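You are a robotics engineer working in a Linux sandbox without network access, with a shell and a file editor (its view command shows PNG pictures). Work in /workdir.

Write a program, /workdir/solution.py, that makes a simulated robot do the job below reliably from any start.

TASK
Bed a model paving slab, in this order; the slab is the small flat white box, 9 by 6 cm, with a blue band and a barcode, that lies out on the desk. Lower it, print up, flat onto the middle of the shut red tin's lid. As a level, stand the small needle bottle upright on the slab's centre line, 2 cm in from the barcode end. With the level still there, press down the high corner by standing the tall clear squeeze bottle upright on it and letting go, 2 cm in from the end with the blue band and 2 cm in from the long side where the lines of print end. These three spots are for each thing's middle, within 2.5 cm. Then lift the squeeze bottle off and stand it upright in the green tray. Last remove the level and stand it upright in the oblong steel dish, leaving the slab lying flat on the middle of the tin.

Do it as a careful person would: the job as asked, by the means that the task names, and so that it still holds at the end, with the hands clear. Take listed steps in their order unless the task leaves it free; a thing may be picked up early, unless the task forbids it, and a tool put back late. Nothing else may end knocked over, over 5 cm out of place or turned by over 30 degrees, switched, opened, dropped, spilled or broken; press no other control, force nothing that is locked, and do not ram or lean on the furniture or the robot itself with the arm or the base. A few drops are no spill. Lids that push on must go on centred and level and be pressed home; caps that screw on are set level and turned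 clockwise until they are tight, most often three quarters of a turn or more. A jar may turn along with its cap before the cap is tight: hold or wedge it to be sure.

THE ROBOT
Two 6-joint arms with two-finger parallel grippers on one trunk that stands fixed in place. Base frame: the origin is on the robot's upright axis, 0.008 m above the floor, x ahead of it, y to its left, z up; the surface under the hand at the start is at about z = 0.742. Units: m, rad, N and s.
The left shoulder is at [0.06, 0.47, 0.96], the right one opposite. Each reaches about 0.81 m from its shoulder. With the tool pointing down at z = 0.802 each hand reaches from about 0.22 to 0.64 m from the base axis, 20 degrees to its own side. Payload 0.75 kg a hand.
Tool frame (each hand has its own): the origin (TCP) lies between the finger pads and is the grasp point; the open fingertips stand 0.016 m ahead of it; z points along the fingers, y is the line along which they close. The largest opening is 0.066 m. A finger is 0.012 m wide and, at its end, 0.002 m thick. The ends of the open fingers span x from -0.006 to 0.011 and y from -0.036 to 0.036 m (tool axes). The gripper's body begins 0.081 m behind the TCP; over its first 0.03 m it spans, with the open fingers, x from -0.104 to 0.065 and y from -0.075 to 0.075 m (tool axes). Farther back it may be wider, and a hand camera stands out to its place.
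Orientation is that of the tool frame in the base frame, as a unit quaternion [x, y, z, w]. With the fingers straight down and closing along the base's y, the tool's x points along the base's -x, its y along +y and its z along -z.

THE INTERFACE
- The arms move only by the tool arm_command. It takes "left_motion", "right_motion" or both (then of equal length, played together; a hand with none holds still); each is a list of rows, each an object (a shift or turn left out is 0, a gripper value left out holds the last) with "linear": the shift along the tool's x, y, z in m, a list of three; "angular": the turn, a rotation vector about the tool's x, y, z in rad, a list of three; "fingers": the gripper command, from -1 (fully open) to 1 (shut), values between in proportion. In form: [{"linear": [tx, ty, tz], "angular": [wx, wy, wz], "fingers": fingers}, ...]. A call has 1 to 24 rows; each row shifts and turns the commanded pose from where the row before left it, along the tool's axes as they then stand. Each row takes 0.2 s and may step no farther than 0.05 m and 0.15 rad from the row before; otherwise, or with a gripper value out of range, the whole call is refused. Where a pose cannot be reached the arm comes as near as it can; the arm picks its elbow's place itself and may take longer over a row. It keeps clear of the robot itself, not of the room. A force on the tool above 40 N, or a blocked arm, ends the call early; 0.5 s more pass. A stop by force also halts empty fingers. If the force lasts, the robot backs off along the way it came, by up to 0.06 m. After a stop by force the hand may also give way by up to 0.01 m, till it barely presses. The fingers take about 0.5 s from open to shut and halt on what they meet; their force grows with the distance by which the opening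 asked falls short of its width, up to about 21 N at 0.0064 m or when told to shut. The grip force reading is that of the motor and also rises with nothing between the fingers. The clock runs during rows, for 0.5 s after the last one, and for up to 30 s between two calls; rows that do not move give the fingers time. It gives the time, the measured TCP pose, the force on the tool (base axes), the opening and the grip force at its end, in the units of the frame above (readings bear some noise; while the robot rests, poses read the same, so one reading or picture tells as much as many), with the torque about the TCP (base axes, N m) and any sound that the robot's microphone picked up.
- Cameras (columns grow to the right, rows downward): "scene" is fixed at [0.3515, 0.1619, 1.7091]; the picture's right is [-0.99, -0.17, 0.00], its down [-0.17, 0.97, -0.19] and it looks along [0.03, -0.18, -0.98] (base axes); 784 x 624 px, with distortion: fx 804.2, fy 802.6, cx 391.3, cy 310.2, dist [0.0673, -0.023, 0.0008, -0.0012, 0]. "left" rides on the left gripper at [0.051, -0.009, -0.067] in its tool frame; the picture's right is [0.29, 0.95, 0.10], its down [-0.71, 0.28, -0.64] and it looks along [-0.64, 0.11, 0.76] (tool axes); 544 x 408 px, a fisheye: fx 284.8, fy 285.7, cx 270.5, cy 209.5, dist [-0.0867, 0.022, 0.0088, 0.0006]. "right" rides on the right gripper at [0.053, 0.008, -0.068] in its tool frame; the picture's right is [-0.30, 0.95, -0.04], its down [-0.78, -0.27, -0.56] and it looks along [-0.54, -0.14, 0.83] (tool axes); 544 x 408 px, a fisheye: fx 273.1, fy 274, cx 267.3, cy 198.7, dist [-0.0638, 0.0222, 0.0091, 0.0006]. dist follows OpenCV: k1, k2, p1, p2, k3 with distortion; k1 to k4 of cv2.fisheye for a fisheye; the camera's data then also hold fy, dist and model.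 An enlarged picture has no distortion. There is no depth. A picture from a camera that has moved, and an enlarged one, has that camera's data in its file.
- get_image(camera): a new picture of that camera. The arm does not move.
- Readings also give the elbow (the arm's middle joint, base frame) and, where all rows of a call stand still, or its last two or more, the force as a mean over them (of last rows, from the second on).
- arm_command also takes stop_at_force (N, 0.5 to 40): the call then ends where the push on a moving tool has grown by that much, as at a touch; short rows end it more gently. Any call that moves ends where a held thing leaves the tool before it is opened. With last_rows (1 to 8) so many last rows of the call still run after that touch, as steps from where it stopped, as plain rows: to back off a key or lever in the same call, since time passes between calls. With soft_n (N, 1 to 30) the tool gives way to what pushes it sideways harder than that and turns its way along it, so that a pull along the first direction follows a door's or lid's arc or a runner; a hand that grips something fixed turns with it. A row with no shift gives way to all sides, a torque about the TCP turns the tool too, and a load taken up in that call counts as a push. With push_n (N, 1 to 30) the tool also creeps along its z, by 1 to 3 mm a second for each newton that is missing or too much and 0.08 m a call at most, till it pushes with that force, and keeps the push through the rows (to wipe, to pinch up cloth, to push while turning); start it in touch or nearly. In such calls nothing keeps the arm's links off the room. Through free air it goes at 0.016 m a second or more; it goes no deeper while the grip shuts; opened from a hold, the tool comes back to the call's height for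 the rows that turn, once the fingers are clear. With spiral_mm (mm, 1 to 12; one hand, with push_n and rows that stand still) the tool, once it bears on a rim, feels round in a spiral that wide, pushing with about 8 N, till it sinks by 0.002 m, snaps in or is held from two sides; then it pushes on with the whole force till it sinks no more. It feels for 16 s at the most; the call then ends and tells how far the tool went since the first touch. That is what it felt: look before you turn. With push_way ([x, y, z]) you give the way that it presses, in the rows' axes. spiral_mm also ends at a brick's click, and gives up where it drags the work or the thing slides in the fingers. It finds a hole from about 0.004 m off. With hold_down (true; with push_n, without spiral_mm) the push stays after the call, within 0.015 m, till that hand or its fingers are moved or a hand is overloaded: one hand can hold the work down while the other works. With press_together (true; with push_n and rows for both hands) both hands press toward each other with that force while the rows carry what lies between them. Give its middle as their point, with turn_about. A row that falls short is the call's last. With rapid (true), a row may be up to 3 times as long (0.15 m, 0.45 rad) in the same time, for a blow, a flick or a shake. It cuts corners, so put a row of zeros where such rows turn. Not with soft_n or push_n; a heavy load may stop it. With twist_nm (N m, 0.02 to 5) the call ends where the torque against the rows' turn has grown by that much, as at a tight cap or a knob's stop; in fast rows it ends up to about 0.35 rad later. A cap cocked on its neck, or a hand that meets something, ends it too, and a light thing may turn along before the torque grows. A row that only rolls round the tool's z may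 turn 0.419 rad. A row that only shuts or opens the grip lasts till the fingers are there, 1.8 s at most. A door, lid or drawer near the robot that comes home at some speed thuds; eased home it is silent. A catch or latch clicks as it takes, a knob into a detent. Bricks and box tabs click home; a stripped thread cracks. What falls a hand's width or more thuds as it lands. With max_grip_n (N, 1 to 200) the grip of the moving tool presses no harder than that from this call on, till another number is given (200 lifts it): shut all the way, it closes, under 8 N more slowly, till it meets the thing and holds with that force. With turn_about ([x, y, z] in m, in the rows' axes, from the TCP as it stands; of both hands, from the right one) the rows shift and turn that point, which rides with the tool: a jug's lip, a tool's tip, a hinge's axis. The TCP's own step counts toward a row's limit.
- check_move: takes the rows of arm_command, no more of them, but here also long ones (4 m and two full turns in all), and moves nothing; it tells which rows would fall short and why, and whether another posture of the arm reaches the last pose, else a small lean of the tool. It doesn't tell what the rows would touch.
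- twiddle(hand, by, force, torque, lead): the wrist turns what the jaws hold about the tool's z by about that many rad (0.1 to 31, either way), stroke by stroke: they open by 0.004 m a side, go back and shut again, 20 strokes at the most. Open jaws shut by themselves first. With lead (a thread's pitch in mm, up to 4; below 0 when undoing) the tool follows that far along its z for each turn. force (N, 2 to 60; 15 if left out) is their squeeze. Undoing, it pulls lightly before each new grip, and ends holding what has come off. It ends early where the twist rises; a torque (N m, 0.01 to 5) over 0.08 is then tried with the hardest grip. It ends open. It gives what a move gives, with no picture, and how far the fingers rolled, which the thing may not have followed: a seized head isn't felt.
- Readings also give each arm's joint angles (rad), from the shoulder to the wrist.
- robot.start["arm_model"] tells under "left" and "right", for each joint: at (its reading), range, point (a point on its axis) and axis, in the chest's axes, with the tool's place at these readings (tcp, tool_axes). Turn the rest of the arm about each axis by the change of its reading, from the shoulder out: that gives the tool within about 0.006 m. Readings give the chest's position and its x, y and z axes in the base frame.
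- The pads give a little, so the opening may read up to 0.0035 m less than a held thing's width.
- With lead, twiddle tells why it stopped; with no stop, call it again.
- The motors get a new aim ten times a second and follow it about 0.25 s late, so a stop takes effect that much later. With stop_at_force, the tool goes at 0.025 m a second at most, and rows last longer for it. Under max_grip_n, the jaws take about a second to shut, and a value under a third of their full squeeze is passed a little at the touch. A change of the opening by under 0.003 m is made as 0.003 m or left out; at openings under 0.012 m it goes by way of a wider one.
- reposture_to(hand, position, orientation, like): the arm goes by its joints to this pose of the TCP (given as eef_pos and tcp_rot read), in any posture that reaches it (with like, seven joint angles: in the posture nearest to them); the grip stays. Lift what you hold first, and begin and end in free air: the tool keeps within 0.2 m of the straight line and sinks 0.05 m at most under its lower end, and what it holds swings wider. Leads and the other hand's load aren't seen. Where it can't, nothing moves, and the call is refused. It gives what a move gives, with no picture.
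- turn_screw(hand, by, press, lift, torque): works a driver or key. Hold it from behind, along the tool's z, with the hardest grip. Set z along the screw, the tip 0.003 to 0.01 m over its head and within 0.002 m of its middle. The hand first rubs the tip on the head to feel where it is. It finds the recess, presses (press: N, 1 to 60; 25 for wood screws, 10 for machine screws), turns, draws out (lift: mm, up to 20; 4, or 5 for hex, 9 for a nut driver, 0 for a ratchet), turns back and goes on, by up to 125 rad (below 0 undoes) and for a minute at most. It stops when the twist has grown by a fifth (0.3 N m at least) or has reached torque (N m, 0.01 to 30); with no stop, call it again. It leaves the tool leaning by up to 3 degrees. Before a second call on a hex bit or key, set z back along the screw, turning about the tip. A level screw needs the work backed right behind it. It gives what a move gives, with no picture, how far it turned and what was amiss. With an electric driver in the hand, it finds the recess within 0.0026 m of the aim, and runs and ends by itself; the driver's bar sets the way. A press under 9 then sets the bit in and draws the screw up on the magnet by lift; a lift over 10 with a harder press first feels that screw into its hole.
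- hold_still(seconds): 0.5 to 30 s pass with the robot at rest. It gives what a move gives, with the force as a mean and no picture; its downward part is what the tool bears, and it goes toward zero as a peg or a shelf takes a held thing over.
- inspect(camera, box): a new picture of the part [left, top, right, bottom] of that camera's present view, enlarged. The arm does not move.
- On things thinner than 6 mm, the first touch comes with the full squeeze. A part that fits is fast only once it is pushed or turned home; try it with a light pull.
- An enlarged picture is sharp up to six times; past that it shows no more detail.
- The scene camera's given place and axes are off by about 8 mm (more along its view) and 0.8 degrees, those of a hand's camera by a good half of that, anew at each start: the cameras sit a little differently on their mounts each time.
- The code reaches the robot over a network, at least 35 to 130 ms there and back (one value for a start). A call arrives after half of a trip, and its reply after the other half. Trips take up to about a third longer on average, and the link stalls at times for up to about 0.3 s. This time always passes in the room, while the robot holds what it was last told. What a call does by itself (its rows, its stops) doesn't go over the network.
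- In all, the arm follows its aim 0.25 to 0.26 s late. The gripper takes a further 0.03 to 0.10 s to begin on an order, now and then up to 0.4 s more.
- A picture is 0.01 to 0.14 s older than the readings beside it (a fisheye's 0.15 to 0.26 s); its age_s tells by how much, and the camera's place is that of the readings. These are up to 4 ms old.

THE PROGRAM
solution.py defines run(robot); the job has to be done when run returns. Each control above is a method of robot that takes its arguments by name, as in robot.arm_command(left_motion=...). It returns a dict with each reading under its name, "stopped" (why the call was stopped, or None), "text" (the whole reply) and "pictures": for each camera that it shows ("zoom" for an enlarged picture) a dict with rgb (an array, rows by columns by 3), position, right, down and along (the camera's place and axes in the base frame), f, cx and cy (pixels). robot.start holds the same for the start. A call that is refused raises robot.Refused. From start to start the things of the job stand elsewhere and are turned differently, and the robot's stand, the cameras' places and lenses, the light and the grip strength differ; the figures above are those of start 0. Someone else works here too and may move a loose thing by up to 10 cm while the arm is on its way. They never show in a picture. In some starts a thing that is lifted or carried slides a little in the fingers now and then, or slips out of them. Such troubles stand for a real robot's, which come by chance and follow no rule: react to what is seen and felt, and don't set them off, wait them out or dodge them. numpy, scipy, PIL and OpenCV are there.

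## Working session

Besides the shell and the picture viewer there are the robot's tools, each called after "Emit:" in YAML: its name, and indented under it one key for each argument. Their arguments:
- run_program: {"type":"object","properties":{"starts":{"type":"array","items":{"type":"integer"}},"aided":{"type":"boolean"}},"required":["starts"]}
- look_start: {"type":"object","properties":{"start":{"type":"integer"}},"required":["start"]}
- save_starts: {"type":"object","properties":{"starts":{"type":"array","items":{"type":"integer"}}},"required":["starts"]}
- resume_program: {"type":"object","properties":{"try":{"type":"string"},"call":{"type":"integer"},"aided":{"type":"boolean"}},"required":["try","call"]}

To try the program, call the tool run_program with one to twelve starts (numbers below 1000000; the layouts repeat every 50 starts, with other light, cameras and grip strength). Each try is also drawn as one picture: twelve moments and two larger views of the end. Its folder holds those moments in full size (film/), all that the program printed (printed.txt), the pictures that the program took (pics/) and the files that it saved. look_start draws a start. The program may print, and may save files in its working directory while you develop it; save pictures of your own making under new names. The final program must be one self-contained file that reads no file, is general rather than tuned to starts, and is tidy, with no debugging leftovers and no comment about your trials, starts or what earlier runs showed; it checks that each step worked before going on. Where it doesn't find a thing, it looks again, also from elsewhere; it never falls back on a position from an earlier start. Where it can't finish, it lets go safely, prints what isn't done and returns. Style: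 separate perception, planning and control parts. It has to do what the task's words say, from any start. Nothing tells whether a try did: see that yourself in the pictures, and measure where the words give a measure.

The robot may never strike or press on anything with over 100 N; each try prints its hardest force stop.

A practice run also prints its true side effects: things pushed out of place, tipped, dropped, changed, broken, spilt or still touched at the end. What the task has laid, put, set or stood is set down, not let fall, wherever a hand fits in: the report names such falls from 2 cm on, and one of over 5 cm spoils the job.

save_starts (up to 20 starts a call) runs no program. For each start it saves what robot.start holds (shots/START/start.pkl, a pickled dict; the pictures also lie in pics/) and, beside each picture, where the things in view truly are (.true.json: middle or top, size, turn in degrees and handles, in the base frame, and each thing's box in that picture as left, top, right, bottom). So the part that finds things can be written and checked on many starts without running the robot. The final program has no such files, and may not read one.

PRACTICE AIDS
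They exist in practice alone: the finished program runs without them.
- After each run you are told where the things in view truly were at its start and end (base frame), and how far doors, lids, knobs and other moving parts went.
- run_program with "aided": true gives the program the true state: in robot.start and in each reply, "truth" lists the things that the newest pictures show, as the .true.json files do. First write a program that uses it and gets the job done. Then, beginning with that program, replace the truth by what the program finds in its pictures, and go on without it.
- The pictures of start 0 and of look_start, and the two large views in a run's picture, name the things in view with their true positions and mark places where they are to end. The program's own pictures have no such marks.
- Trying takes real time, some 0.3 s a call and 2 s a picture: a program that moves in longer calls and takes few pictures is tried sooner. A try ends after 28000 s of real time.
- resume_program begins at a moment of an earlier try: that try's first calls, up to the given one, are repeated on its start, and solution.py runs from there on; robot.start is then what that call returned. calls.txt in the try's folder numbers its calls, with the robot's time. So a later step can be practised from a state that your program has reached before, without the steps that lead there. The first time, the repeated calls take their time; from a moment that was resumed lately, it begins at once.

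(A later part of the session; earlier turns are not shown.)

```bash
cd /workdir; ls; ls src dev runs; wc -l src/*; cat src/1_shapes.py
```

```text
dev
pics
runs
shots
solution.py
src
start0
view
dev:
collect.py
common.py
exp_ba.py
exp_edges.py
exp_finger.py
exp_kin.py
geo.py
t_scene.py
tile.py
truecam.py
truestart.pkl
truestart.py

runs:
003_start0
004_start0
005_start0
005_start1
005_start13
005_start7
006_start0
006_start3
006_start7
006_start8
007_start27

src:
1_shapes.py
2_vision.py
  270 src/1_shapes.py
  414 src/2_vision.py
  684 total
"""Bed a model paving slab on the red tin, level it, press it and clear up.

Perception matches the outlines of the things in the pictures and fuses them in
one filter, which also calibrates the cameras and the arms. Planning picks an
arm, a grip and a path that keep clear of everything. Control drives the soft
joints by their readings. The job checks each step before it takes the next.

The world frame is the base frame, raised so that the desk lies at z = 0.
"""
from collections import namedtuple

import cv2
import numpy as np
from numpy.linalg import inv, norm
from scipy.ndimage import gaussian_filter1d
from scipy.spatial.transform import Rotation


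# =============================================================================
# Geometry: poses are 4 x 4 matrices
# =============================================================================

def pose(position=(0, 0, 0), rotation=None):
    matrix = np.eye(4)
    matrix[:3, 3] = position
    if rotation is not None:
        matrix[:3, :3] = rotation
    return matrix


def turn(x=0.0, y=0.0, z=0.0):
    """The pose that only turns, by this rotation vector."""
    return pose(rotation=cv2.Rodrigues(np.array([x, y, z], float))[0])


def shift(x=0.0, y=0.0, z=0.0):
    return pose((x, y, z))


def nudge(change):
    """The pose of a shift and a rotation vector, six numbers in all."""
    return shift(*change[:3]) @ turn(*change[3:])


def spun(place, angle):
    """A pose turned about the upright through its own origin."""
    return pose(place[:3, 3], turn(z=angle)[:3, :3] @ place[:3, :3])


def carry(place, points):
    return np.asarray(points) @ place[:3, :3].T + place[:3, 3]


def rotation_vector(place):
    return Rotation.from_matrix(place[:3, :3]).as_rotvec()


def heading(place):
    """A pose's turn about the upright, as told by its y axis."""
    return np.arctan2(-place[0, 1], place[1, 1])


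def wrapped(angle):
    return (angle + np.pi) % (2 * np.pi) - np.pi


def unit(vectors):
    return vectors / np.maximum(norm(vectors, axis=-1, keepdims=True), 1e-12)


def circle(count):
    angles = np.arange(count) * 2 * np.pi / count
    return np.c_[np.cos(angles), np.sin(angles), np.zeros(count)]


def grid(*axes):
    return np.stack(np.meshgrid(*axes, indexing='ij'), -1).reshape(-1, len(axes))


def disc(radius, step):
    """Points of a square grid within a radius of the origin."""
    line = np.arange(-(radius // step), radius // step + 1) * step
    points = grid(line, line)
    return points[norm(points, axis=1) <= radius]


def joined(first, second):
    """Signed distance to a solid from its signed distances along two square directions."""
    outside = np.hypot(np.maximum(first, 0), np.maximum(second, 0))
    return outside + np.minimum(np.maximum(first, second), 0)


UP = np.array([0.0, 0.0, 1.0])


# =============================================================================
# Shapes: each has its origin in the middle of its foot
# =============================================================================

def outward(points, tangents, sides, eye):
    """Directions that leave an outline squarely, as seen from the eye."""
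    normals = unit(np.cross(points - eye, tangents))
    return normals * np.sign(np.sum(normals * sides, axis=1, keepdims=True))


class Box:
    """A flat thing with an oblong outline."""

    def __init__(self, name, colour, half, height, corner, floor=None, foot=0.0, inset=0.0):
        self.name, self.colour, self.contrast = name, colour, 0.45
        self.half, self.height, self.corner = np.array(half), height, corner
        self.floor = height if floor is None else floor  # where things stand on or in it
        self.foot, self.inset = foot, inset  # where its colour ends on the sides in view
        self.width = 2 * min(half)
        self.sides = np.repeat(circle(4).round(), 12, axis=0)
        self.tangents = np.cross(UP, self.sides)
        along = np.tile(np.linspace(-1, 1, 12), 4)[:, None] * self.tangents
        self.rim = self.sides * [*half, 0] + along * [*(self.half - corner), 0]
        self.hull = np.r_[self.rim, self.rim + height * UP]

    def outline(self, eye):
        facing = np.sum((eye - self.rim) * self.sides, axis=1, keepdims=True) > 0
        points = self.rim + np.where(facing, self.foot * UP - self.inset * self.sides, self.height * UP)
        return points, outward(points, self.tangents, self.sides, eye)

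    def beside(self, points):
        """Level distance of points from the footprint."""
        over = np.abs(points[..., :2]) - self.half + self.corner
        return joined(over[..., 0], over[..., 1]) - self.corner

    def distance(self, points):
        beside = self.beside(points)
        wall = joined(np.abs(beside), points[..., 2] - self.height)
        return np.minimum(wall, joined(beside, points[..., 2] - self.floor))


class Bottle:
    """A stack of cylinders (foot, top, radius), of which the last is a thin spout."""

    def __init__(self, name, parts, grip_height, tether=()):
        self.name, self.colour, self.contrast = name, 'pale', 0.22
        self.parts, self.grip_height = parts, grip_height
        self.tether = np.reshape(tether, (-1, 3))
        self.width, self.height = 2 * parts[0][2], parts[-1][1]
        rings = [circle(10) * radius + z * UP for foot, top, radius in parts for z in (foot, top)]
        self.hull = np.concatenate(rings + [self.tether])

    def outline(self, eye):
        found = []
        for foot, top, radius in self.parts[:-1]:
            sides = circle(24)
            facing = sides @ eye > radius
            for z, end_facing in ((foot, eye[2] < foot), (top, eye[2] > top)):
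                found += [(side * radius + z * UP, (-side[1], side[0], 0), side)
                          for side in sides[facing != end_facing]]
            away = np.hypot(*eye[:2])
            if away > radius:
                count = int((top - foot) * away / norm(eye - top * UP) / (0.26 * radius))
                for angle in np.arctan2(eye[1], eye[0]) + np.arccos(radius / away) * np.array([-1, 1]):
                    side = np.array([np.cos(angle), np.sin(angle), 0])
                    found += [(side * radius + z * UP, UP, side) for z in np.linspace(foot, top, count)]
        points, tangents, sides = np.array(found).transpose(1, 0, 2)
        normals = outward(points, tangents, sides, eye)
        past = unit(points - eye)[:, None] * np.linspace(-0.1, 0.1, 41)[:, None]
        free = self.body_distance((points + 0.001 * normals)[:, None] + past).min(axis=1) > 0
        return points[free], normals[free]

    def beside(self, points):
        return norm(points[..., :2], axis=-1) - self.width / 2

    def body_distance(self, points):
        away, z = np.hypot(points[..., 0], points[..., 1]), points[..., 2]
        return np.min([joined(away - radius, np.maximum(foot - z, z - top))
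                       for foot, top, radius in self.parts], axis=0)

    def distance(self, points):
        return np.min([self.body_distance(points)]
                      + [norm(points - knot, axis=-1) for knot in self.tether], axis=0)


SLAB = Box('slab', 'pale', (0.030, 0.045), 0.016, corner=0.003)
TIN = Box('red tin', 'red', (0.049, 0.065), 0.038, corner=0.013, inset=0.001)
DISH = Box('steel dish', 'pale', (0.040, 0.030), 0.012, corner=0.010, floor=0.001, foot=0.011)
TRAY = Box('green tray', 'green', (0.060, 0.090), 0.020, corner=0.009, floor=0.0015, inset=0.002)
LEVEL = Bottle('needle bottle', [(0.0005, 0.034, 0.0095), (0.034, 0.052, 0.008), (0.052, 0.077, 0.002)],
               grip_height=0.014,
               tether=[(-0.004, 0.012, 0.042), (-0.012, 0.0175, 0.0405), (-0.020, 0.021, 0.038),
                       (-0.030, 0.0215, 0.0325), (-0.040, 0.020, 0.027), (-0.049, 0.019, 0.0215),
                       (-0.056, 0.019, 0.016)])
PRESS = Bottle('squeeze bottle', [(0.001, 0.061, 0.019), (0.061, 0.068, 0.016), (0.068, 0.088, 0.010),
                                  (0.088, 0.115, 0.003)], grip_height=0.032)
THINGS = (TIN, TRAY, SLAB, DISH, PRESS, LEVEL)

FULL_OPENING = 0.066
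FINGERTIPS = np.array([0.0035, 0.0, 0.016])  # midway between the fingers' ends, in the tool frame


class Fingertip:
    """The outline of one open finger's end as the hand's camera sees it, in the tool frame."""
    colour, contrast = 'dark', 0.6

    def __init__(self, side):
        back = np.linspace(0.002, 0.022, 10)[:, None]
        outer, inner, mirror = np.array([0.21, 0.39, -1]), np.array([-0.19, 0, -1]), [1, side, 1]
        self.points = np.r_[[0.0086, 0.036, 0.016] + back * outer,
                            np.linspace([0.0066, 0.0337, 0.016], [0.0006, 0.0337, 0.016], 5),
                            [-0.0014, 0.0337, 0.016] + back * inner] * mirror
        self.tangents = np.repeat([outer, [1, 0, 0], inner], (10, 5, 10), axis=0) * mirror
        self.sides = np.repeat([[0, 1, 0], UP, [-1, 0, 0]], (10, 5, 10), axis=0) * mirror

    def outline(self, eye):
        return self.points, outward(self.points, self.tangents, self.sides, eye)


def finger_points(side, opening):
    """Points along the edges of one finger, which widens toward the gripper's body."""
    back, across, out = grid([0, 0.008, 0.016, 0.028, 0.04, 0.055, 0.07, 0.085, 0.097], [-1, 0, 1], [0, 1]).T
    return FINGERTIPS + np.c_[across * (0.005 + 0.23 * back),
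                              side * (opening / 2 + out * (0.003 + 0.41 * back)), -back]


BODY_POINTS = np.concatenate([
    grid([-0.03, 0, 0.03], np.linspace(-0.075, 0.075, 9), [-0.081]),  # palm
    grid([-0.04, 0, 0.04], [-0.1, -0.085, 0.085, 0.1], [-0.105]),  # the fingers' rails
    grid([-0.104, -0.085, -0.065, -0.045], [-0.035, -0.012, 0.012, 0.035], [-0.081, -0.13]),  # motor
    circle(8) * 0.045 - 0.15 * UP, circle(8) * 0.045 - 0.2 * UP])  # wrist


def hand_points(lens, opening):
    """Points all over a gripper whose camera has the pose lens, in the tool frame."""
    housing = carry(lens, grid([-0.013, 0, 0.013], [-0.013, 0, 0.013], [-0.024, 0.002]))
    return np.r_[finger_points(1, opening), finger_points(-1, opening), BODY_POINTS, housing]


class Linkage:
    """An arm's geometry, with the angles: swing, upper arm, elbow, forearm roll, wrist, tool roll."""
    LOW = np.array([-2.9, -1.2, 0.36, -1.5, 0.25, -2.9])
    HIGH = np.array([2.9, 1.35, 2.7, 1.5, 2.12, 2.9])

    def __init__(self, model, chest):
        points = np.array(model['point'])
        self.shoulder = points[1] + chest
        self.upper, self.fore = norm(points[3] - points[1]), norm(points[5] - points[3])
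        self.hand = norm(np.array(model['tcp']) - points[5])

    def frames(self, angles):
        """The poses of the elbow, the wrist and the tool."""
        swing, upper, elbow, twist, wrist, roll = angles
        at_elbow = pose(self.shoulder) @ turn(z=swing) @ turn(y=upper) @ shift(z=self.upper)
        at_wrist = at_elbow @ turn(y=elbow) @ shift(z=self.fore)
        return at_elbow, at_wrist, at_wrist @ turn(z=twist) @ turn(y=wrist) @ turn(z=roll) @ shift(z=self.hand)

    def tool(self, angles):
        return self.frames(angles)[2]

    def angles(self, tool):
        x, y, z = tool[:3, 3] - self.hand * tool[:3, 2] - self.shoulder
        bend = (x * x + y * y + z * z - self.upper ** 2 - self.fore ** 2) / (2 * self.upper * self.fore)
        elbow = np.arccos(np.clip(bend, -1, 1))
        swing = np.arctan2(y, x)
        upper = (np.arctan2(np.hypot(x, y), z)
                 - np.arctan2(self.fore * np.sin(elbow), self.upper + self.fore * np.cos(elbow)))
        rest = turn(y=-upper - elbow) @ turn(z=-swing) @ tool
        return np.array([swing, upper, elbow, np.arctan2(rest[1, 2], rest[0, 2]),
                         np.arccos(np.clip(rest[2, 2], -1, 1)), np.arctan2(rest[2, 1], -rest[2, 0])])

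    def allows(self, angles):
        return bool(np.all(angles > self.LOW) and np.all(angles < self.HIGH))
```

```bash
cd /workdir; cat src/2_vision.py
```

```text
# =============================================================================
# Perception: outlines in one picture
# =============================================================================

class View:
    """A picture with its lens, and maps of how its colours differ from the bare desk's."""

    def __init__(self, picture, eye, reading=None, shrink=1):
        self.eye, self.reading = eye, reading
        axes = np.c_[picture['right'], picture['down'], picture['along']]
        self.told = pose(picture['position'], Rotation.from_matrix(axes).as_matrix())
        self.fisheye, self.distortion = picture.get('model') == 'fisheye', picture.get('dist')
        self.focal = np.array([picture['f'], picture.get('fy', picture['f'])]) / shrink
        self.centre = (np.array([picture['cx'], picture['cy']]) + 0.5) / shrink - 0.5
        rgb = cv2.resize(np.float32(picture['rgb']), None, fx=1 / shrink, fy=1 / shrink,
                         interpolation=cv2.INTER_AREA)
        self.size = np.array(rgb.shape[1::-1])
        red, green, blue = np.log(cv2.GaussianBlur(rgb, (0, 0), 0.7) + 8).transpose(2, 0, 1)
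        light = (red + green + blue) / 3
        cool = blue - (red + green) / 2
        warm = red - green + cool / 4
        desk = np.abs(warm) <= max(0.22, np.percentile(np.abs(warm), 5))
        desk &= light >= np.percentile(light[desk], 80) - 0.7
        desk &= cool <= np.percentile(cool[desk], 5) + 0.22
        light, cool, warm = (value - np.median(value[desk]) for value in (light, cool, warm))
        self.maps = {'rgb': rgb, 'dark': -light, 'red': warm / 0.6, 'green': -warm / 0.4,
                     'pale': cool / 0.45 - np.abs(warm) / 0.35, 'blue': blue - red,
                     'hidden': np.zeros_like(light)}
        if self.fisheye:
            field = np.zeros_like(light)
            cv2.fillConvexPoly(field, np.int32(self.pixels(circle(36) + 0.55 * UP)), 1.0)
            self.maps['hidden'] = 1 - field

    def pixels(self, points):
        """Where points of the camera's frame show in the picture."""
        x, y, z = np.moveaxis(points, -1, 0)
        if self.fisheye:
            away = np.maximum(np.hypot(x, y), 1e-9)
            angle = np.minimum(np.arctan2(away, z), 1.6)
            scale = angle * np.polyval([*self.distortion[::-1], 1], angle * angle) / away
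            x, y = x * scale, y * scale
        else:
            x, y = np.clip([x, y] / np.maximum(z, 1e-3), -1, 1)
            if self.distortion is not None:
                k1, k2, p1, p2, k3 = self.distortion
                square = x * x + y * y
                scale = 1 + square * (k1 + square * (k2 + square * k3)) + 2 * (p1 * y + p2 * x)
                x, y = x * scale + p2 * square, y * scale + p1 * square
        return np.stack([x, y], -1) * self.focal + self.centre

    def sample(self, name, pixels):
        """A map's values at pixels; beyond the picture everything counts as hidden."""
        source, rows = self.maps[name], np.float32(pixels).reshape(-1, pixels.shape[-2], 2)
        border = cv2.BORDER_CONSTANT if name == 'hidden' else cv2.BORDER_REPLICATE
        values = cv2.remap(source, rows, None, cv2.INTER_LINEAR, borderMode=border, borderValue=1.0)
        return values.reshape(pixels.shape[:-1] + source.shape[2:])

    def hide(self, points, margin):
        """Mark what lies behind a convex body, given in the camera's frame, as hidden."""
        hull = cv2.convexHull(np.int32(self.pixels(points)))
        cv2.fillConvexPoly(self.maps['hidden'], hull, 1.0)
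        cv2.polylines(self.maps['hidden'], [hull], True, 1.0, 2 * margin + 1)


class Sighting:
    """The edges that were found along a shape's outline in one view."""

    def __init__(self, view, shape, seen, points, pixels, normals, visible, support):
        self.view, self.shape = view, shape
        self.seen = seen  # the shape's pose in the camera's frame
        self.points, self.pixels, self.normals = points, pixels, normals
        self.visible = visible  # the share of the outline that is in view
        self.support = support  # the share of that which shows an edge
        per_side = 0.3 + 0.0003 * view.focal[0] / norm(seen[:3, 3])
        spread = (0.25 * np.eye(len(points)) + 0.16
                  + per_side ** 2 * np.exp(4 * (normals @ normals.T - 1)))
        self.weights = inv(np.linalg.cholesky(spread))

    @property
    def strength(self):
        return self.visible * self.support

    def misfit(self, seen):
        """How far the edges lie off the outline at a pose, in standard deviations."""
        off = self.view.pixels(carry(seen, self.points)) - self.pixels
        return self.weights @ np.sum(off * self.normals, axis=1)


def outline_score(view, shape, seen, shifts, gap=0.003):
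    """How well a shape's outline fits when it is shifted in the camera's frame, 1 at best."""
    points, normals = shape.outline(inv(seen)[:3, 3])
    probes = carry(seen, [points - gap * normals, points + gap * normals])
    pixels = view.pixels(np.float32(probes) + np.float32(shifts)[:, None, None])
    values = view.sample(shape.colour, pixels)
    contrast = np.clip((values[:, 0] - values[:, 1]) / shape.contrast, -1, 1)
    return np.where(view.sample('hidden', pixels).max(axis=1) > 0, 0.3, contrast).mean(axis=1)


def scan(view, camera, shape, rest, spots, turns, count=1):
    """The best distinct poses of a shape that rests at one of the spots, in one of the turns."""
    to_camera = inv(camera)
    tile = 0.15 * (camera[2, 3] - rest[2, 3])
    _, groups = np.unique(np.round(spots / tile), axis=0, return_inverse=True)
    found = []
    for group in np.unique(groups):
        near = spots[groups.ravel() == group]
        middle = near.mean(axis=0)
        for angle in turns:
            seen = to_camera @ shift(*middle) @ turn(z=angle) @ rest
            scores = outline_score(view, shape, seen, (near - middle) @ to_camera[:3, :2].T)
            found.append((scores.max(), shift(*near[scores.argmax()]) @ turn(z=angle) @ rest))
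    best = []
    for score, place in sorted(found, key=lambda item: -item[0]):
        if score > 0.4 and len(best) < count and all(norm((place - other)[:2, 3]) > 0.02 for other in best):
            best.append(place)
    return best


def find_edges(view, shape, pixels, normals, reach):
    """Offsets along the normals of the edges where a shape's colour ends, and which are real."""
    steps = np.arange(-reach - 4, reach + 4.01, 0.5)
    line = pixels[:, None] + steps[:, None] * normals[:, None]
    colour, rows = view.sample(shape.colour, line), np.arange(len(pixels))
    slope = -gaussian_filter1d(colour, 2.5, axis=1, order=1)
    peak = np.where(np.abs(steps) <= reach, slope * (1 - 0.4 * (steps / reach) ** 2), -np.inf).argmax(axis=1)
    peak = np.clip(peak, 7, len(steps) - 8)
    real = colour[rows, peak - 7] - colour[rows, peak + 7] > 0.55 * shape.contrast
    if not isinstance(shape, Bottle):  # an opaque edge is placed best by all three colours
        slope = norm(gaussian_filter1d(view.sample('rgb', line), 1.4, axis=1, order=1), axis=2)
        peak = np.where(np.abs(steps - steps[peak, None]) <= 1.5, slope, 0).argmax(axis=1)
    before, at, after = (slope[rows, peak + k] for k in (-1, 0, 1))
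    fraction = np.clip((after - before) / np.maximum(4 * at - 2 * before - 2 * after, 1e-9), -0.5, 0.5)
    return steps[peak] + 0.5 * fraction, real


def lock_on(view, shape, seen, freedom=(0.01, 0.01, 0.006, 0.04, 0.04, 0.1)):
    """Fit a shape's pose in the camera's frame to the edges near it; None without enough of them."""
    freedom = np.array(freedom)
    for reach in (0.005, 0.003, 0.002):
        points, directions = shape.outline(inv(seen)[:3, 3])
        pixels = view.pixels(carry(seen, points))
        across = view.pixels(carry(seen, points + 0.001 * directions)) - pixels
        normals, per_metre = unit(across), 1000 * np.median(norm(across, axis=1))
        offsets, real = find_edges(view, shape, pixels, normals, np.clip(reach * per_metre, 2.5, 3000 * reach))
        in_view = view.sample('hidden', np.array([pixels - 4 * normals, pixels + 4 * normals])).max(axis=0) == 0
        real &= in_view
        if real.sum() < 10:
            return None
        slopes = np.array([np.sum((view.pixels(carry(seen @ nudge(1e-3 * change), points)) - pixels) * normals, 1)
                           for change in np.diag(freedom)]).T * 1e3
        tolerance, change = 0.9 + 0.0005 * per_metre, np.zeros(6)
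        for scale in tolerance * np.array([4, 2, 1, 0.7, 0.5]):
            weighted = slopes.T * real / (1 + ((offsets - slopes @ change) / scale) ** 2) / tolerance ** 2
            change = np.linalg.solve(weighted @ slopes + 3 * np.eye(6), weighted @ offsets)
        seen = seen @ nudge(change * freedom)
    good = real & (np.abs(offsets - slopes @ change) < tolerance)
    if good.sum() < 10:
        return None
    edges = pixels + offsets[:, None] * normals
    return Sighting(view, shape, seen, points[good], edges[good], normals[good],
                    in_view.mean(), good.sum() / in_view.sum())


def band_contrast(view, seen):
    """How much bluer the slab's +y end is than its other end."""
    band = grid(np.linspace(-0.026, 0.026, 14), np.linspace(0.028, 0.039, 5), [SLAB.height])
    blue = view.sample('blue', view.pixels(carry(seen, [band, band * [1, -1, 1]])))
    return np.subtract(*np.percentile(blue, 75, axis=1))


def tether_turn(view, seen):
    """The turn about its axis at which the needle bottle's tether shows best, and how clearly."""
    knots = LEVEL.tether[1:]
    knots = np.r_[knots, (knots[1:] + knots[:-1]) / 2]
    angles, scores = np.radians(np.arange(0, 360, 2)), []
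    for angle in angles:
        points = carry(seen @ turn(z=angle), knots)
        aside = 0.004 * unit(np.cross(points, points[5] - points[0]))
        pixels = view.pixels(np.array([points, points - aside, points + aside]))
        on, *off = view.sample('pale', pixels)
        ridge = np.clip((on - np.max(off, axis=0)) / 0.15, -0.3, 1)
        scores.append(np.mean(ridge * (view.sample('hidden', pixels[0]) == 0)))
    return angles[np.argmax(scores)], max(scores)


def looks_right(sighting):
    """Whether the inside of an outline suits the thing that it is taken for."""
    view, shape, seen = sighting.view, sighting.shape, sighting.seen
    if shape is SLAB:
        return sighting.visible < 0.9 or abs(band_contrast(view, seen)) > 0.07
    if shape is DISH:
        return sighting.visible < 0.9 or abs(band_contrast(view, seen @ turn(z=np.pi / 2) @ shift(z=-0.004))) < 0.25
    if isinstance(shape, Bottle):
        inside, outside = view.sample('dark', sighting.pixels + [-3 * sighting.normals, 3 * sighting.normals])
        return np.median(inside - outside) < 0.35
    return True


def sight(view, camera, shape, rest, spots, turns, count=1):
    """Sightings of a shape at the best of the given spots and turns, the strongest first."""
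    found = [lock_on(view, shape, inv(camera) @ place)
             for place in scan(view, camera, shape, rest, spots, turns, count)]
    found = [each for each in found if each and each.support > 0.55 and each.visible > 0.3 and looks_right(each)]
    return sorted(found, key=lambda each: -each.strength)


def sight_fingertips(view, seen):
    """Sightings of both open fingers, with the tool near the pose seen; none unless both are clear."""
    found = []
    for tip in (Fingertip(1), Fingertip(-1)):
        shifts = np.pad(disc(0.018, 0.0006), ((0, 0), (0, 1)))
        best = shifts[outline_score(view, tip, seen, shifts, gap=0.001).argmax()]
        found.append(lock_on(view, tip, shift(*best) @ seen, (0.002, 0.002, 0.002, 0.03, 0.03, 0.03)))
    return found if all(each and each.strength > 0.8 for each in found) else []


class DeskMap:
    """Where the desk is bare, cluttered or taken by a dark block, as the scene camera shows it."""
    STEP = 0.004
    CORNER = np.array([-0.3, -1.3])
    SHAPE = (325, 650)

    def __init__(self, view, camera):
        self.view, self.camera = view, camera
        self.spots = self.CORNER + self.STEP * np.moveaxis(np.indices(self.SHAPE), 0, -1)
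        pixels = view.pixels(carry(inv(camera), np.pad(self.spots, ((0, 0), (0, 0), (0, 1)))))
        pale, red, dark, hidden = (view.sample(name, pixels) for name in ('pale', 'red', 'dark', 'hidden'))
        self.bare = (pale < 0.55) & (np.abs(red) < 0.25) & (dark < 0.9) & (hidden == 0)
        self.top = np.zeros(self.SHAPE, np.uint8)
        wide = cv2.findNonZero(self.opened(self.bare, 0.03))
        if wide is not None:
            cv2.fillConvexPoly(self.top, cv2.convexHull(wide), 1)
        self.dark = (dark > 1.0) & (hidden == 0)
        self.gaps = {}
        self.leave_out({})

    def opened(self, mask, size):
        """A mask without its parts that are narrower than size."""
        brush = cv2.getStructuringElement(cv2.MORPH_ELLIPSE, (int(size / self.STEP) | 1,) * 2)
        return cv2.morphologyEx(np.uint8(mask), cv2.MORPH_OPEN, brush)

    def depth(self, mask):
        """How far each cell lies inside a mask."""
        return self.STEP * np.minimum(cv2.distanceTransform(np.uint8(mask), cv2.DIST_L2, 5), 1000)

    def likely_spots(self, shape):
        """The spots on the desk at which a shape's middle may be."""
        near_desk = self.depth(self.top == 0) < 0.03
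        if isinstance(shape, Bottle):
            return self.spots[near_desk]
        covered = self.depth(~self.bare) / shape.width
        return self.spots[near_desk & (covered > 0.25) & (covered < 0.9)]

    def leave_out(self, places):
        """Work out the distances to everything but the things at these places."""
        known = np.zeros(self.SHAPE, np.uint8)
        eye = self.camera[:3, 3]
        for shape, place in places.items():
            points = carry(place, shape.hull)
            shadow = eye[:2] + (points - eye)[:, :2] * eye[2] / (eye[2] - points[:, 2:])
            cv2.fillConvexPoly(known, cv2.convexHull(np.int32((shadow - self.CORNER) / self.STEP)[:, ::-1]), 1)
        known = self.depth(known == 0) < 0.012
        other = ~self.bare & ~known & (self.depth(self.top) > 0.012)
        self.gaps = {'block': self.depth(self.opened(other & self.dark, 0.04) == 0),
                     'clutter': self.depth(self.opened(other, 0.02) == 0),
                     'room': self.depth((self.bare | known) & (self.top > 0))}

    def gap(self, kind, points):
        """Level distance of points to the nearest 'block', 'clutter' or end of free 'room'."""
        cells = np.clip(np.round((points[..., :2] - self.CORNER) / self.STEP), 0, np.subtract(self.SHAPE, 1))
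        return self.gaps[kind][tuple(np.moveaxis(cells.astype(int), -1, 0))]


# =============================================================================
# Perception: one estimate from all pictures
# =============================================================================

class World:
    """A Kalman filter over the things' places and the errors of the cameras and the arms."""
    DRIFT = np.array([0.0012] * 3 + [0.004] * 3)  # what an arm's error varies by with posture
    LOOSE = np.array([0.1, 0.1, 0.5])

    def __init__(self, linkages):
        self.linkages = linkages
        spreads = {'desk': [0.015], 'scene': [0.008, 0.008, 0.013, 0.013, 0.013, 0.008]}
        spreads.update({shape: self.LOOSE for shape in THINGS})
        for hand in linkages:
            spreads[hand, 'joints'] = [0.01, 0.004, 0.004, 0.035, 0.033, 0.03]
            spreads[hand, 'stand'] = [0.003, 0.003, 0.0015, 0.003, 0.003, 0.003]
            spreads[hand, 'lens'] = [0.005] * 3 + [0.006] * 3
            spreads[hand, 'drift'] = self.DRIFT
        ends = np.cumsum([len(spread) for spread in spreads.values()])
        self.slots = {key: np.arange(end - len(spread), end) for (key, spread), end in zip(spreads.items(), ends)}
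        self.state = np.zeros(ends[-1])
        self.state[self.slots['desk']] = 0.75  # a usual desk's height, until the cameras have measured it
        self.spread = np.diag(np.concatenate(list(spreads.values())) ** 2)
        self.rests = {}  # how each known thing rests: its height and its posture
        self.last_reading = {}
        self.desk = None

    def part(self, key, state=None):
        return (self.state if state is None else state)[self.slots[key]]

    def stand(self, hand, state=None):
        shoulder = self.linkages[hand].shoulder
        return (pose(shoulder - self.part('desk', state) * UP)
                @ nudge(self.part((hand, 'stand'), state)) @ pose(-shoulder))

    def tool(self, hand, angles, state=None):
        """Where a tool truly is when its arm reads these angles."""
        tool = self.linkages[hand].tool(angles + self.part((hand, 'joints'), state))
        return self.stand(hand, state) @ tool @ nudge(self.part((hand, 'drift'), state))

    def angles(self, hand, tool):
        """The angles that an arm reads when its tool truly is at this pose."""
        tool = inv(self.stand(hand)) @ tool @ inv(nudge(self.part((hand, 'drift'))))
        return self.linkages[hand].angles(tool) - self.part((hand, 'joints'))

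    def lens(self, view, state=None):
        """A hand's camera in its tool's frame, or the scene camera in the base frame."""
        told = view.told if view.eye == 'scene' else inv(view.reading) @ view.told
        error = self.part('scene' if view.eye == 'scene' else (view.eye, 'lens'), state)
        return pose(told[:3, 3] + error[:3], turn(*error[3:])[:3, :3] @ told[:3, :3])

    def camera(self, view, state=None):
        if view.eye == 'scene':
            return pose(-self.part('desk', state) * UP) @ self.lens(view, state)
        return self.tool(view.eye, self.linkages[view.eye].angles(view.reading), state) @ self.lens(view, state)

    def place(self, shape, state=None):
        x, y, angle = self.part(shape, state)
        return shift(x, y) @ turn(z=angle) @ self.rests[shape]

    def places(self):
        return {shape: self.place(shape) for shape in self.rests}

    def put(self, shape, place, spread=LOOSE):
        """Forget where a thing was, and take it to be near this place."""
        angle = heading(place)
        self.state[self.slots[shape]] = [*place[:2, 3], angle]
        self.rests[shape] = turn(z=-angle) @ shift(*-place[:2, 3]) @ place
        self.spread = self.loosened(self.spread, shape, spread)

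    def lose(self, shape):
        self.rests.pop(shape, None)

    def loosened(self, spread, shape, by=LOOSE):
        spread, slots = spread.copy(), self.slots[shape]
        spread[slots, :] = spread[:, slots] = 0
        spread[slots, slots] = np.square(by)
        if isinstance(shape, Bottle) and self.rests[shape][2, 2] > 0.9:
            spread[slots[2], slots[2]] = 1e-8  # a round outline tells no turn
        return spread

    def absorb(self, view, sightings):
        """Fuse one view's sightings; gives the things that were confirmed and those that had moved."""
        if view.eye != 'scene':
            self.let_drift(view)
        sightings, spread, moved = list(sightings), self.spread, set()
        while sightings:
            surprise, state, new_spread = self.fuse(view, sightings, spread)
            suspects = [each for each in sightings if each.shape in THINGS]
            if surprise < 22 + 7 * len(sightings) or not suspects:
                self.state, self.spread = state, new_spread
                break
            odd = min(suspects, key=lambda one: self.fuse(view, [s for s in sightings if s is not one], spread)[0])
            if odd.shape not in moved and odd.strength > 0.6:
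                moved.add(odd.shape)
            else:
                moved.discard(odd.shape)
                sightings.remove(odd)
            spread = self.spread
            for shape in moved:
                spread = self.loosened(spread, shape)
        return {each.shape for each in sightings}, moved

    def let_drift(self, view):
        step = inv(self.last_reading.get(view.eye, view.reading)) @ view.reading
        self.last_reading[view.eye] = view.reading
        kept = np.exp(-0.02 - norm(step[:3, 3]) / 0.3 - norm(rotation_vector(step)) / 2)
        slots = self.slots[view.eye, 'drift']
        self.state[slots] *= kept
        self.spread[slots, :] *= kept
        self.spread[:, slots] *= kept
        self.spread[slots, slots] += (1 - kept ** 2) * self.DRIFT ** 2

    def fuse(self, view, sightings, spread):
        """An iterated Kalman update: how surprising the sightings are, the new state and its spread."""
        if not sightings:
            return 0.0, self.state, spread

        def misfit(state):
            to_camera = inv(self.camera(view, state))
            return np.concatenate([each.misfit(to_camera @ self.place(each.shape, state) if each.shape in THINGS
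                                               else inv(self.lens(view, state))) for each in sightings])

        keys = ['scene'] if view.eye == 'scene' else [(view.eye, k) for k in ('joints', 'stand', 'lens', 'drift')]
        keys += ['desk'] + [each.shape for each in sightings if each.shape in THINGS]
        slots = np.concatenate([self.slots[key] for key in keys])
        state = self.state
        for _ in range(5):
            off = misfit(state)
            slopes = np.array([misfit(state + 1e-6 * step) - off for step in np.eye(len(state))[slots]]).T / 1e-6
            news = slopes @ (state - self.state)[slots] - off
            shared = spread[:, slots] @ slopes.T
            weights = inv(slopes @ shared[slots] + np.eye(len(off)))
            state, before = self.state + shared @ weights @ news, state
            if np.abs(state - before).max() < 1e-3:
                break
        surprise = news @ weights @ news - sum(np.sum(each.misfit(each.seen) ** 2) for each in sightings)
        spread = spread - shared @ weights @ shared.T
        return surprise, state, (spread + spread.T) / 2
```

```bash
cd /workdir; cat dev/common.py dev/tile.py dev/t_scene.py; cat solution.py
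```

```text
import json,pickle,numpy as np
def truth(s):
    T={}
    for c in ['scene','left','right']:
        for t in json.load(open(f'/workdir/shots/{s}/pics/000_{c}.true.json'))['things']:
            T.setdefault(t['name'],{}).update(t if 'centre' in t else {'top':t.get('top'),'topyaw':t.get('yaw')})
    return T
def start(s): return pickle.load(open(f'/workdir/shots/{s}/start.pkl','rb'))
import cv2, numpy as np, sys
def tile(ims, cols, w=None, labels=None):
    out=[]
    for i,im in enumerate(ims):
        if isinstance(im,str): im=cv2.imread(im)
        if w: im=cv2.resize(im,(w,int(im.shape[0]*w/im.shape[1])),interpolation=cv2.INTER_AREA if w<im.shape[1] else cv2.INTER_CUBIC)
        im=im.copy()
        if labels: cv2.putText(im,str(labels[i]),(4,16),0,0.5,(0,0,0),3); cv2.putText(im,str(labels[i]),(4,16),0,0.5,(0,255,255),1)
        out.append(im)
    H=max(i.shape[0] for i in out); W=max(i.shape[1] for i in out)
    rows=(len(out)+cols-1)//cols
    T=np.zeros((rows*H,cols*W,3),np.uint8)
    for i,im in enumerate(out):
        T[i//cols*H:i//cols*H+im.shape[0], i%cols*W:i%cols*W+im.shape[1]]=im
    return T
if __name__=='__main__':
    o,cols,w=sys.argv[1],int(sys.argv[2]),int(sys.argv[3])
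    fs=sys.argv[4:]
    cv2.imwrite(o,tile(fs,cols,w,[f[-28:] for f in fs]))
import sys,time; sys.path.insert(0,'/workdir/dev')
from common import *; from tile import tile
exec(open('/workdir/src/1_shapes.py').read()+open('/workdir/src/2_vision.py').read())
NAME={SLAB:'boxed charge port',TIN:'red battery tin',DISH:'steel parts dish',TRAY:'green ready tray',PRESS:'squeeze bottle',LEVEL:'needle bottle'}
for s in map(int,sys.argv[1:]):
    S=start(s);T=truth(s); v=View(S['pictures']['scene'],'scene'); W=World({}); cam=W.camera(v); t0=time.time(); D=DeskMap(v,cam); out='%2d '%s
    for sh in THINGS:
        t=T[NAME[sh]]; c=np.array(t.get('centre') or t['top'])
        if sh is LEVEL: c=c+turn(z=np.radians(t['yaw']))[:3,:3]@[.0245,-.0063,0]
        sp=D.likely_spots(sh); sp=sp[np.min([norm(sp-[.06,y],axis=1) for y in (.47,-.47)],0)<.78]
        f=sight(v,cam,sh,np.eye(4),sp,[0] if isinstance(sh,Bottle) else np.radians(np.arange(0,180,6)),4)
        out+='| %s '%sh.name[:3]+' '.join('%s%.2f'%('*' if norm((cam@e.seen)[:2,3]-c[:2])<.045 else '',e.strength) for e in f).ljust(16)
    print(out,round(time.time()-t0,1))
import numpy as np, cv2
from scipy.spatial.transform import Rotation as Rot
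def project(P,X):
    X=np.atleast_2d(np.array(X,float)); d=(X-P['position'])@np.array([P['right'],P['down'],P['along']]).T
    m=P.get('model'); fy=P.get('fy',P['f'])
    if m=='fisheye':
        r=np.hypot(d[:,0],d[:,1]); th=np.arctan2(r,d[:,2]); k=P['dist']
        td=th*(1+k[0]*th**2+k[1]*th**4+k[2]*th**6+k[3]*th**8); s=td/np.maximum(r,1e-12)
        x,y=d[:,0]*s,d[:,1]*s
    else:
        x,y=d[:,0]/d[:,2],d[:,1]/d[:,2]
        if 'dist' in P:
            k1,k2,p1,p2,k3=P['dist']; r2=x*x+y*y; g=1+k1*r2+k2*r2**2+k3*r2**3
            x,y=x*g+2*p1*x*y+p2*(r2+2*x*x), y*g+p1*(r2+2*y*y)+2*p2*x*y
    return np.c_[P['cx']+P['f']*x,P['cy']+fy*y]
class Kin:
    def __init__(s,m,chest):
        s.idx=[i for i,a in enumerate(m['axis']) if np.linalg.norm(a)>.5]
        s.at=np.array(m['at'])[s.idx]; s.ax=np.array(m['axis'])[s.idx]; s.ax/=np.linalg.norm(s.ax,axis=1)[:,None]
        s.pt=np.array(m['point'])[s.idx]+chest; s.rng=np.array(m['range'])[s.idx]
        s.tcp=np.array(m['tcp'])+chest; s.R=Rot.from_matrix(np.array(m['tool_axes']).T).as_matrix()
    def fk(s,q,jac=False):
        R=np.eye(3);t=np.zeros(3);A=[];Pn=[]
        for a,p,d in zip(s.ax,s.pt,q-s.at):
            A.append(R@a);Pn.append(R@p+t)
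            Ri=cv2.Rodrigues(a*d)[0]; t=t+R@(p-Ri@p); R=R@Ri
        p=R@s.tcp+t
        if jac: return p,R@s.R,np.r_[np.cross(A,p-np.array(Pn)).T,np.array(A).T]
        return p,R@s.R
    def ik(s,p,R,q):
        q=np.array(q,float)
        for i in range(50):
            pp,RR,J=s.fk(q,True); e=np.r_[p-pp,Rot.from_matrix(R@RR.T).as_rotvec()]
            if np.abs(e).max()<1e-7: break
            q+=np.linalg.solve(J.T@J+1e-6*np.eye(6),J.T@e)
        return q
import pickle, time
LOG=[]
def orient(yaw,lean=0,head=None):
    head=yaw if head is None else head
    return Rot.from_rotvec(-lean*np.array([-np.sin(head),np.cos(head),0])).as_matrix()@Rot.from_euler('z',yaw).as_matrix()@np.diag([-1.,1,-1])
def run(robot):
    S=robot.start; rng=np.random.default_rng(int(S['left_eef_pos'][0]*1e4))
    def log(tag,r): LOG.append((tag,r)); return r
    log('start',S)
    T={t['name']:t for t in S['truth'] if 'centre' in t}
    H=['left','right']
    K={h:Kin(S['arm_model'][h],np.array(S['chest position'])) for h in H}
    qc={h:K[h].at.copy() for h in H}
    def moveq(h,q1,step=0.035):
        k=K[h];q0=qc[h]
        for n in range(1,60):
            ps=[k.fk(q0+(q1-q0)*i/n) for i in range(n+1)]
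            rows=[{'linear':(a[1].T@(b[0]-a[0])).tolist(),'angular':Rot.from_matrix(a[1].T@b[1]).as_rotvec().tolist()} for a,b in zip(ps,ps[1:])]
            if all(np.linalg.norm(r['linear'])<step and np.linalg.norm(r['angular'])<0.14 for r in rows): break
        for i in range(0,n,24): r=robot.arm_command(**{h+'_motion':rows[i:i+24]})
        r0=r; r=robot.hold_still(seconds=0.5); r['before']=r0[h+'_joint angles']
        r['qc']=(h,q1.copy()); qc[h]=q1; log('move',r)
        if r['stopped']: print(r['stopped'])
    def move(h,p,R):
        k=K[h]; q=qc[h].copy(); p0,R0=k.fk(q); rv=Rot.from_matrix(R@R0.T).as_rotvec()
        for t in np.linspace(0,1,12)[1:]: q=k.ik(p0+(np.array(p)-p0)*t,Rot.from_rotvec(rv*t).as_matrix()@R0,q)
        if np.linalg.norm(k.fk(q)[0]-p)>1e-4 or (q<k.rng[:,0]+.2).any() or (q>k.rng[:,1]-.1).any() or q[2]<0.4: return False
        moveq(h,q); return True
    park={'left':[0.22,0.6,1.05],'right':[0.22,-0.6,1.05]}
    for h in H: assert move(h,park[h],orient(0))
    r=log('img',robot.get_image(camera='scene'))
    T.update({t['name']:t for t in r['truth'] if 'centre' in t})
    for n in ['boxed charge port','needle cap','squeeze bottle','steel parts dish','red battery tin','green ready tray']:
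        if n not in T: continue
        P=r['pictures']['scene']; cx,cy=project(P,T[n]['centre'])[0]
        w=66 if 'tin' not in n and 'tray' not in n else 110
        try: log('zoom',robot.inspect(camera='scene',box=[max(0,int(cx-w)),max(0,int(cy-w*.8)),min(784,int(cx+w)),min(624,int(cy+w*.8))]))['name']=n
        except robot.Refused as e: print(e)
    slab=np.array(T['boxed charge port']['centre']); tin=np.array(T['red battery tin']['centre']); z0=slab[2]-0.008
    for h in H:
        if h=='right' and slab[1]>0.3: continue
        sh=K[h].pt[1]; n=0; home=qc[h].copy()
        for it in range(3000):
            c=(slab+tin)/2+rng.uniform(-1,1,3)*[.12,.2,0]; c[2]=z0+rng.uniform(0.17,0.22)
            head=np.arctan2(*(c-sh)[[1,0]]); lean=rng.uniform(-0.2,0.45); yaw=head+rng.uniform(-1.6,1.6)
            R=orient(yaw,lean,head)
            cam=c+R@[0.052,0,-0.067]; ok=True
            for o in [slab,tin]:
                d=R.T@(o-cam); d/=np.linalg.norm(d)
                if not(-0.55<d[0]<0.0 and abs(d[1])<0.55): ok=False
            if not ok and it<2900: continue
            if not move(h,c,R): continue
            log('img',robot.get_image(camera=h)); n+=1
            if n in (2,6):
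                q=qc[h].copy()
                for sg in [1,-1]:
                    moveq(h,q+sg*np.array([.03,-.06,.05,.05,.05,.05])); moveq(h,q); log('img',robot.get_image(camera=h))
            if n>=8: break
        for name,zz in [('needle cap',0.11),('nozzle cap',0.145),('boxed charge port',0.10)]:
            if name not in T: continue
            o=np.array(T[name]['centre']); o[2]=z0+0.2; head=np.arctan2(*(o-sh)[[1,0]])
            for yaw,back,lean in [(head,0,0),(head,.07,0.3),(head+1.3,.06,0),(head-1.3,.06,0)]:
                c=o-back*np.array([np.cos(yaw),np.sin(yaw),0]); R=orient(yaw,lean,head)
                if not move(h,c,R): continue
                if move(h,[c[0],c[1],z0+zz],R):
                    r=log('img',robot.get_image(camera=h)); r['name']=name
                    if 'cap' in name:
                        u=project(r['pictures'][h],[o[0],o[1],z0+zz/2.6])[0]
                        try: log('hzoom',robot.inspect(camera=h,box=[max(0,int(u[0]-80)),max(0,int(u[1]-80)),int(u[0]+80),int(u[1]+80)]))['name']=name
                        except robot.Refused as e: print(e)
                    move(h,c,R)
        moveq(h,home)
    pickle.dump(LOG,open('log.pkl','wb'))
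```

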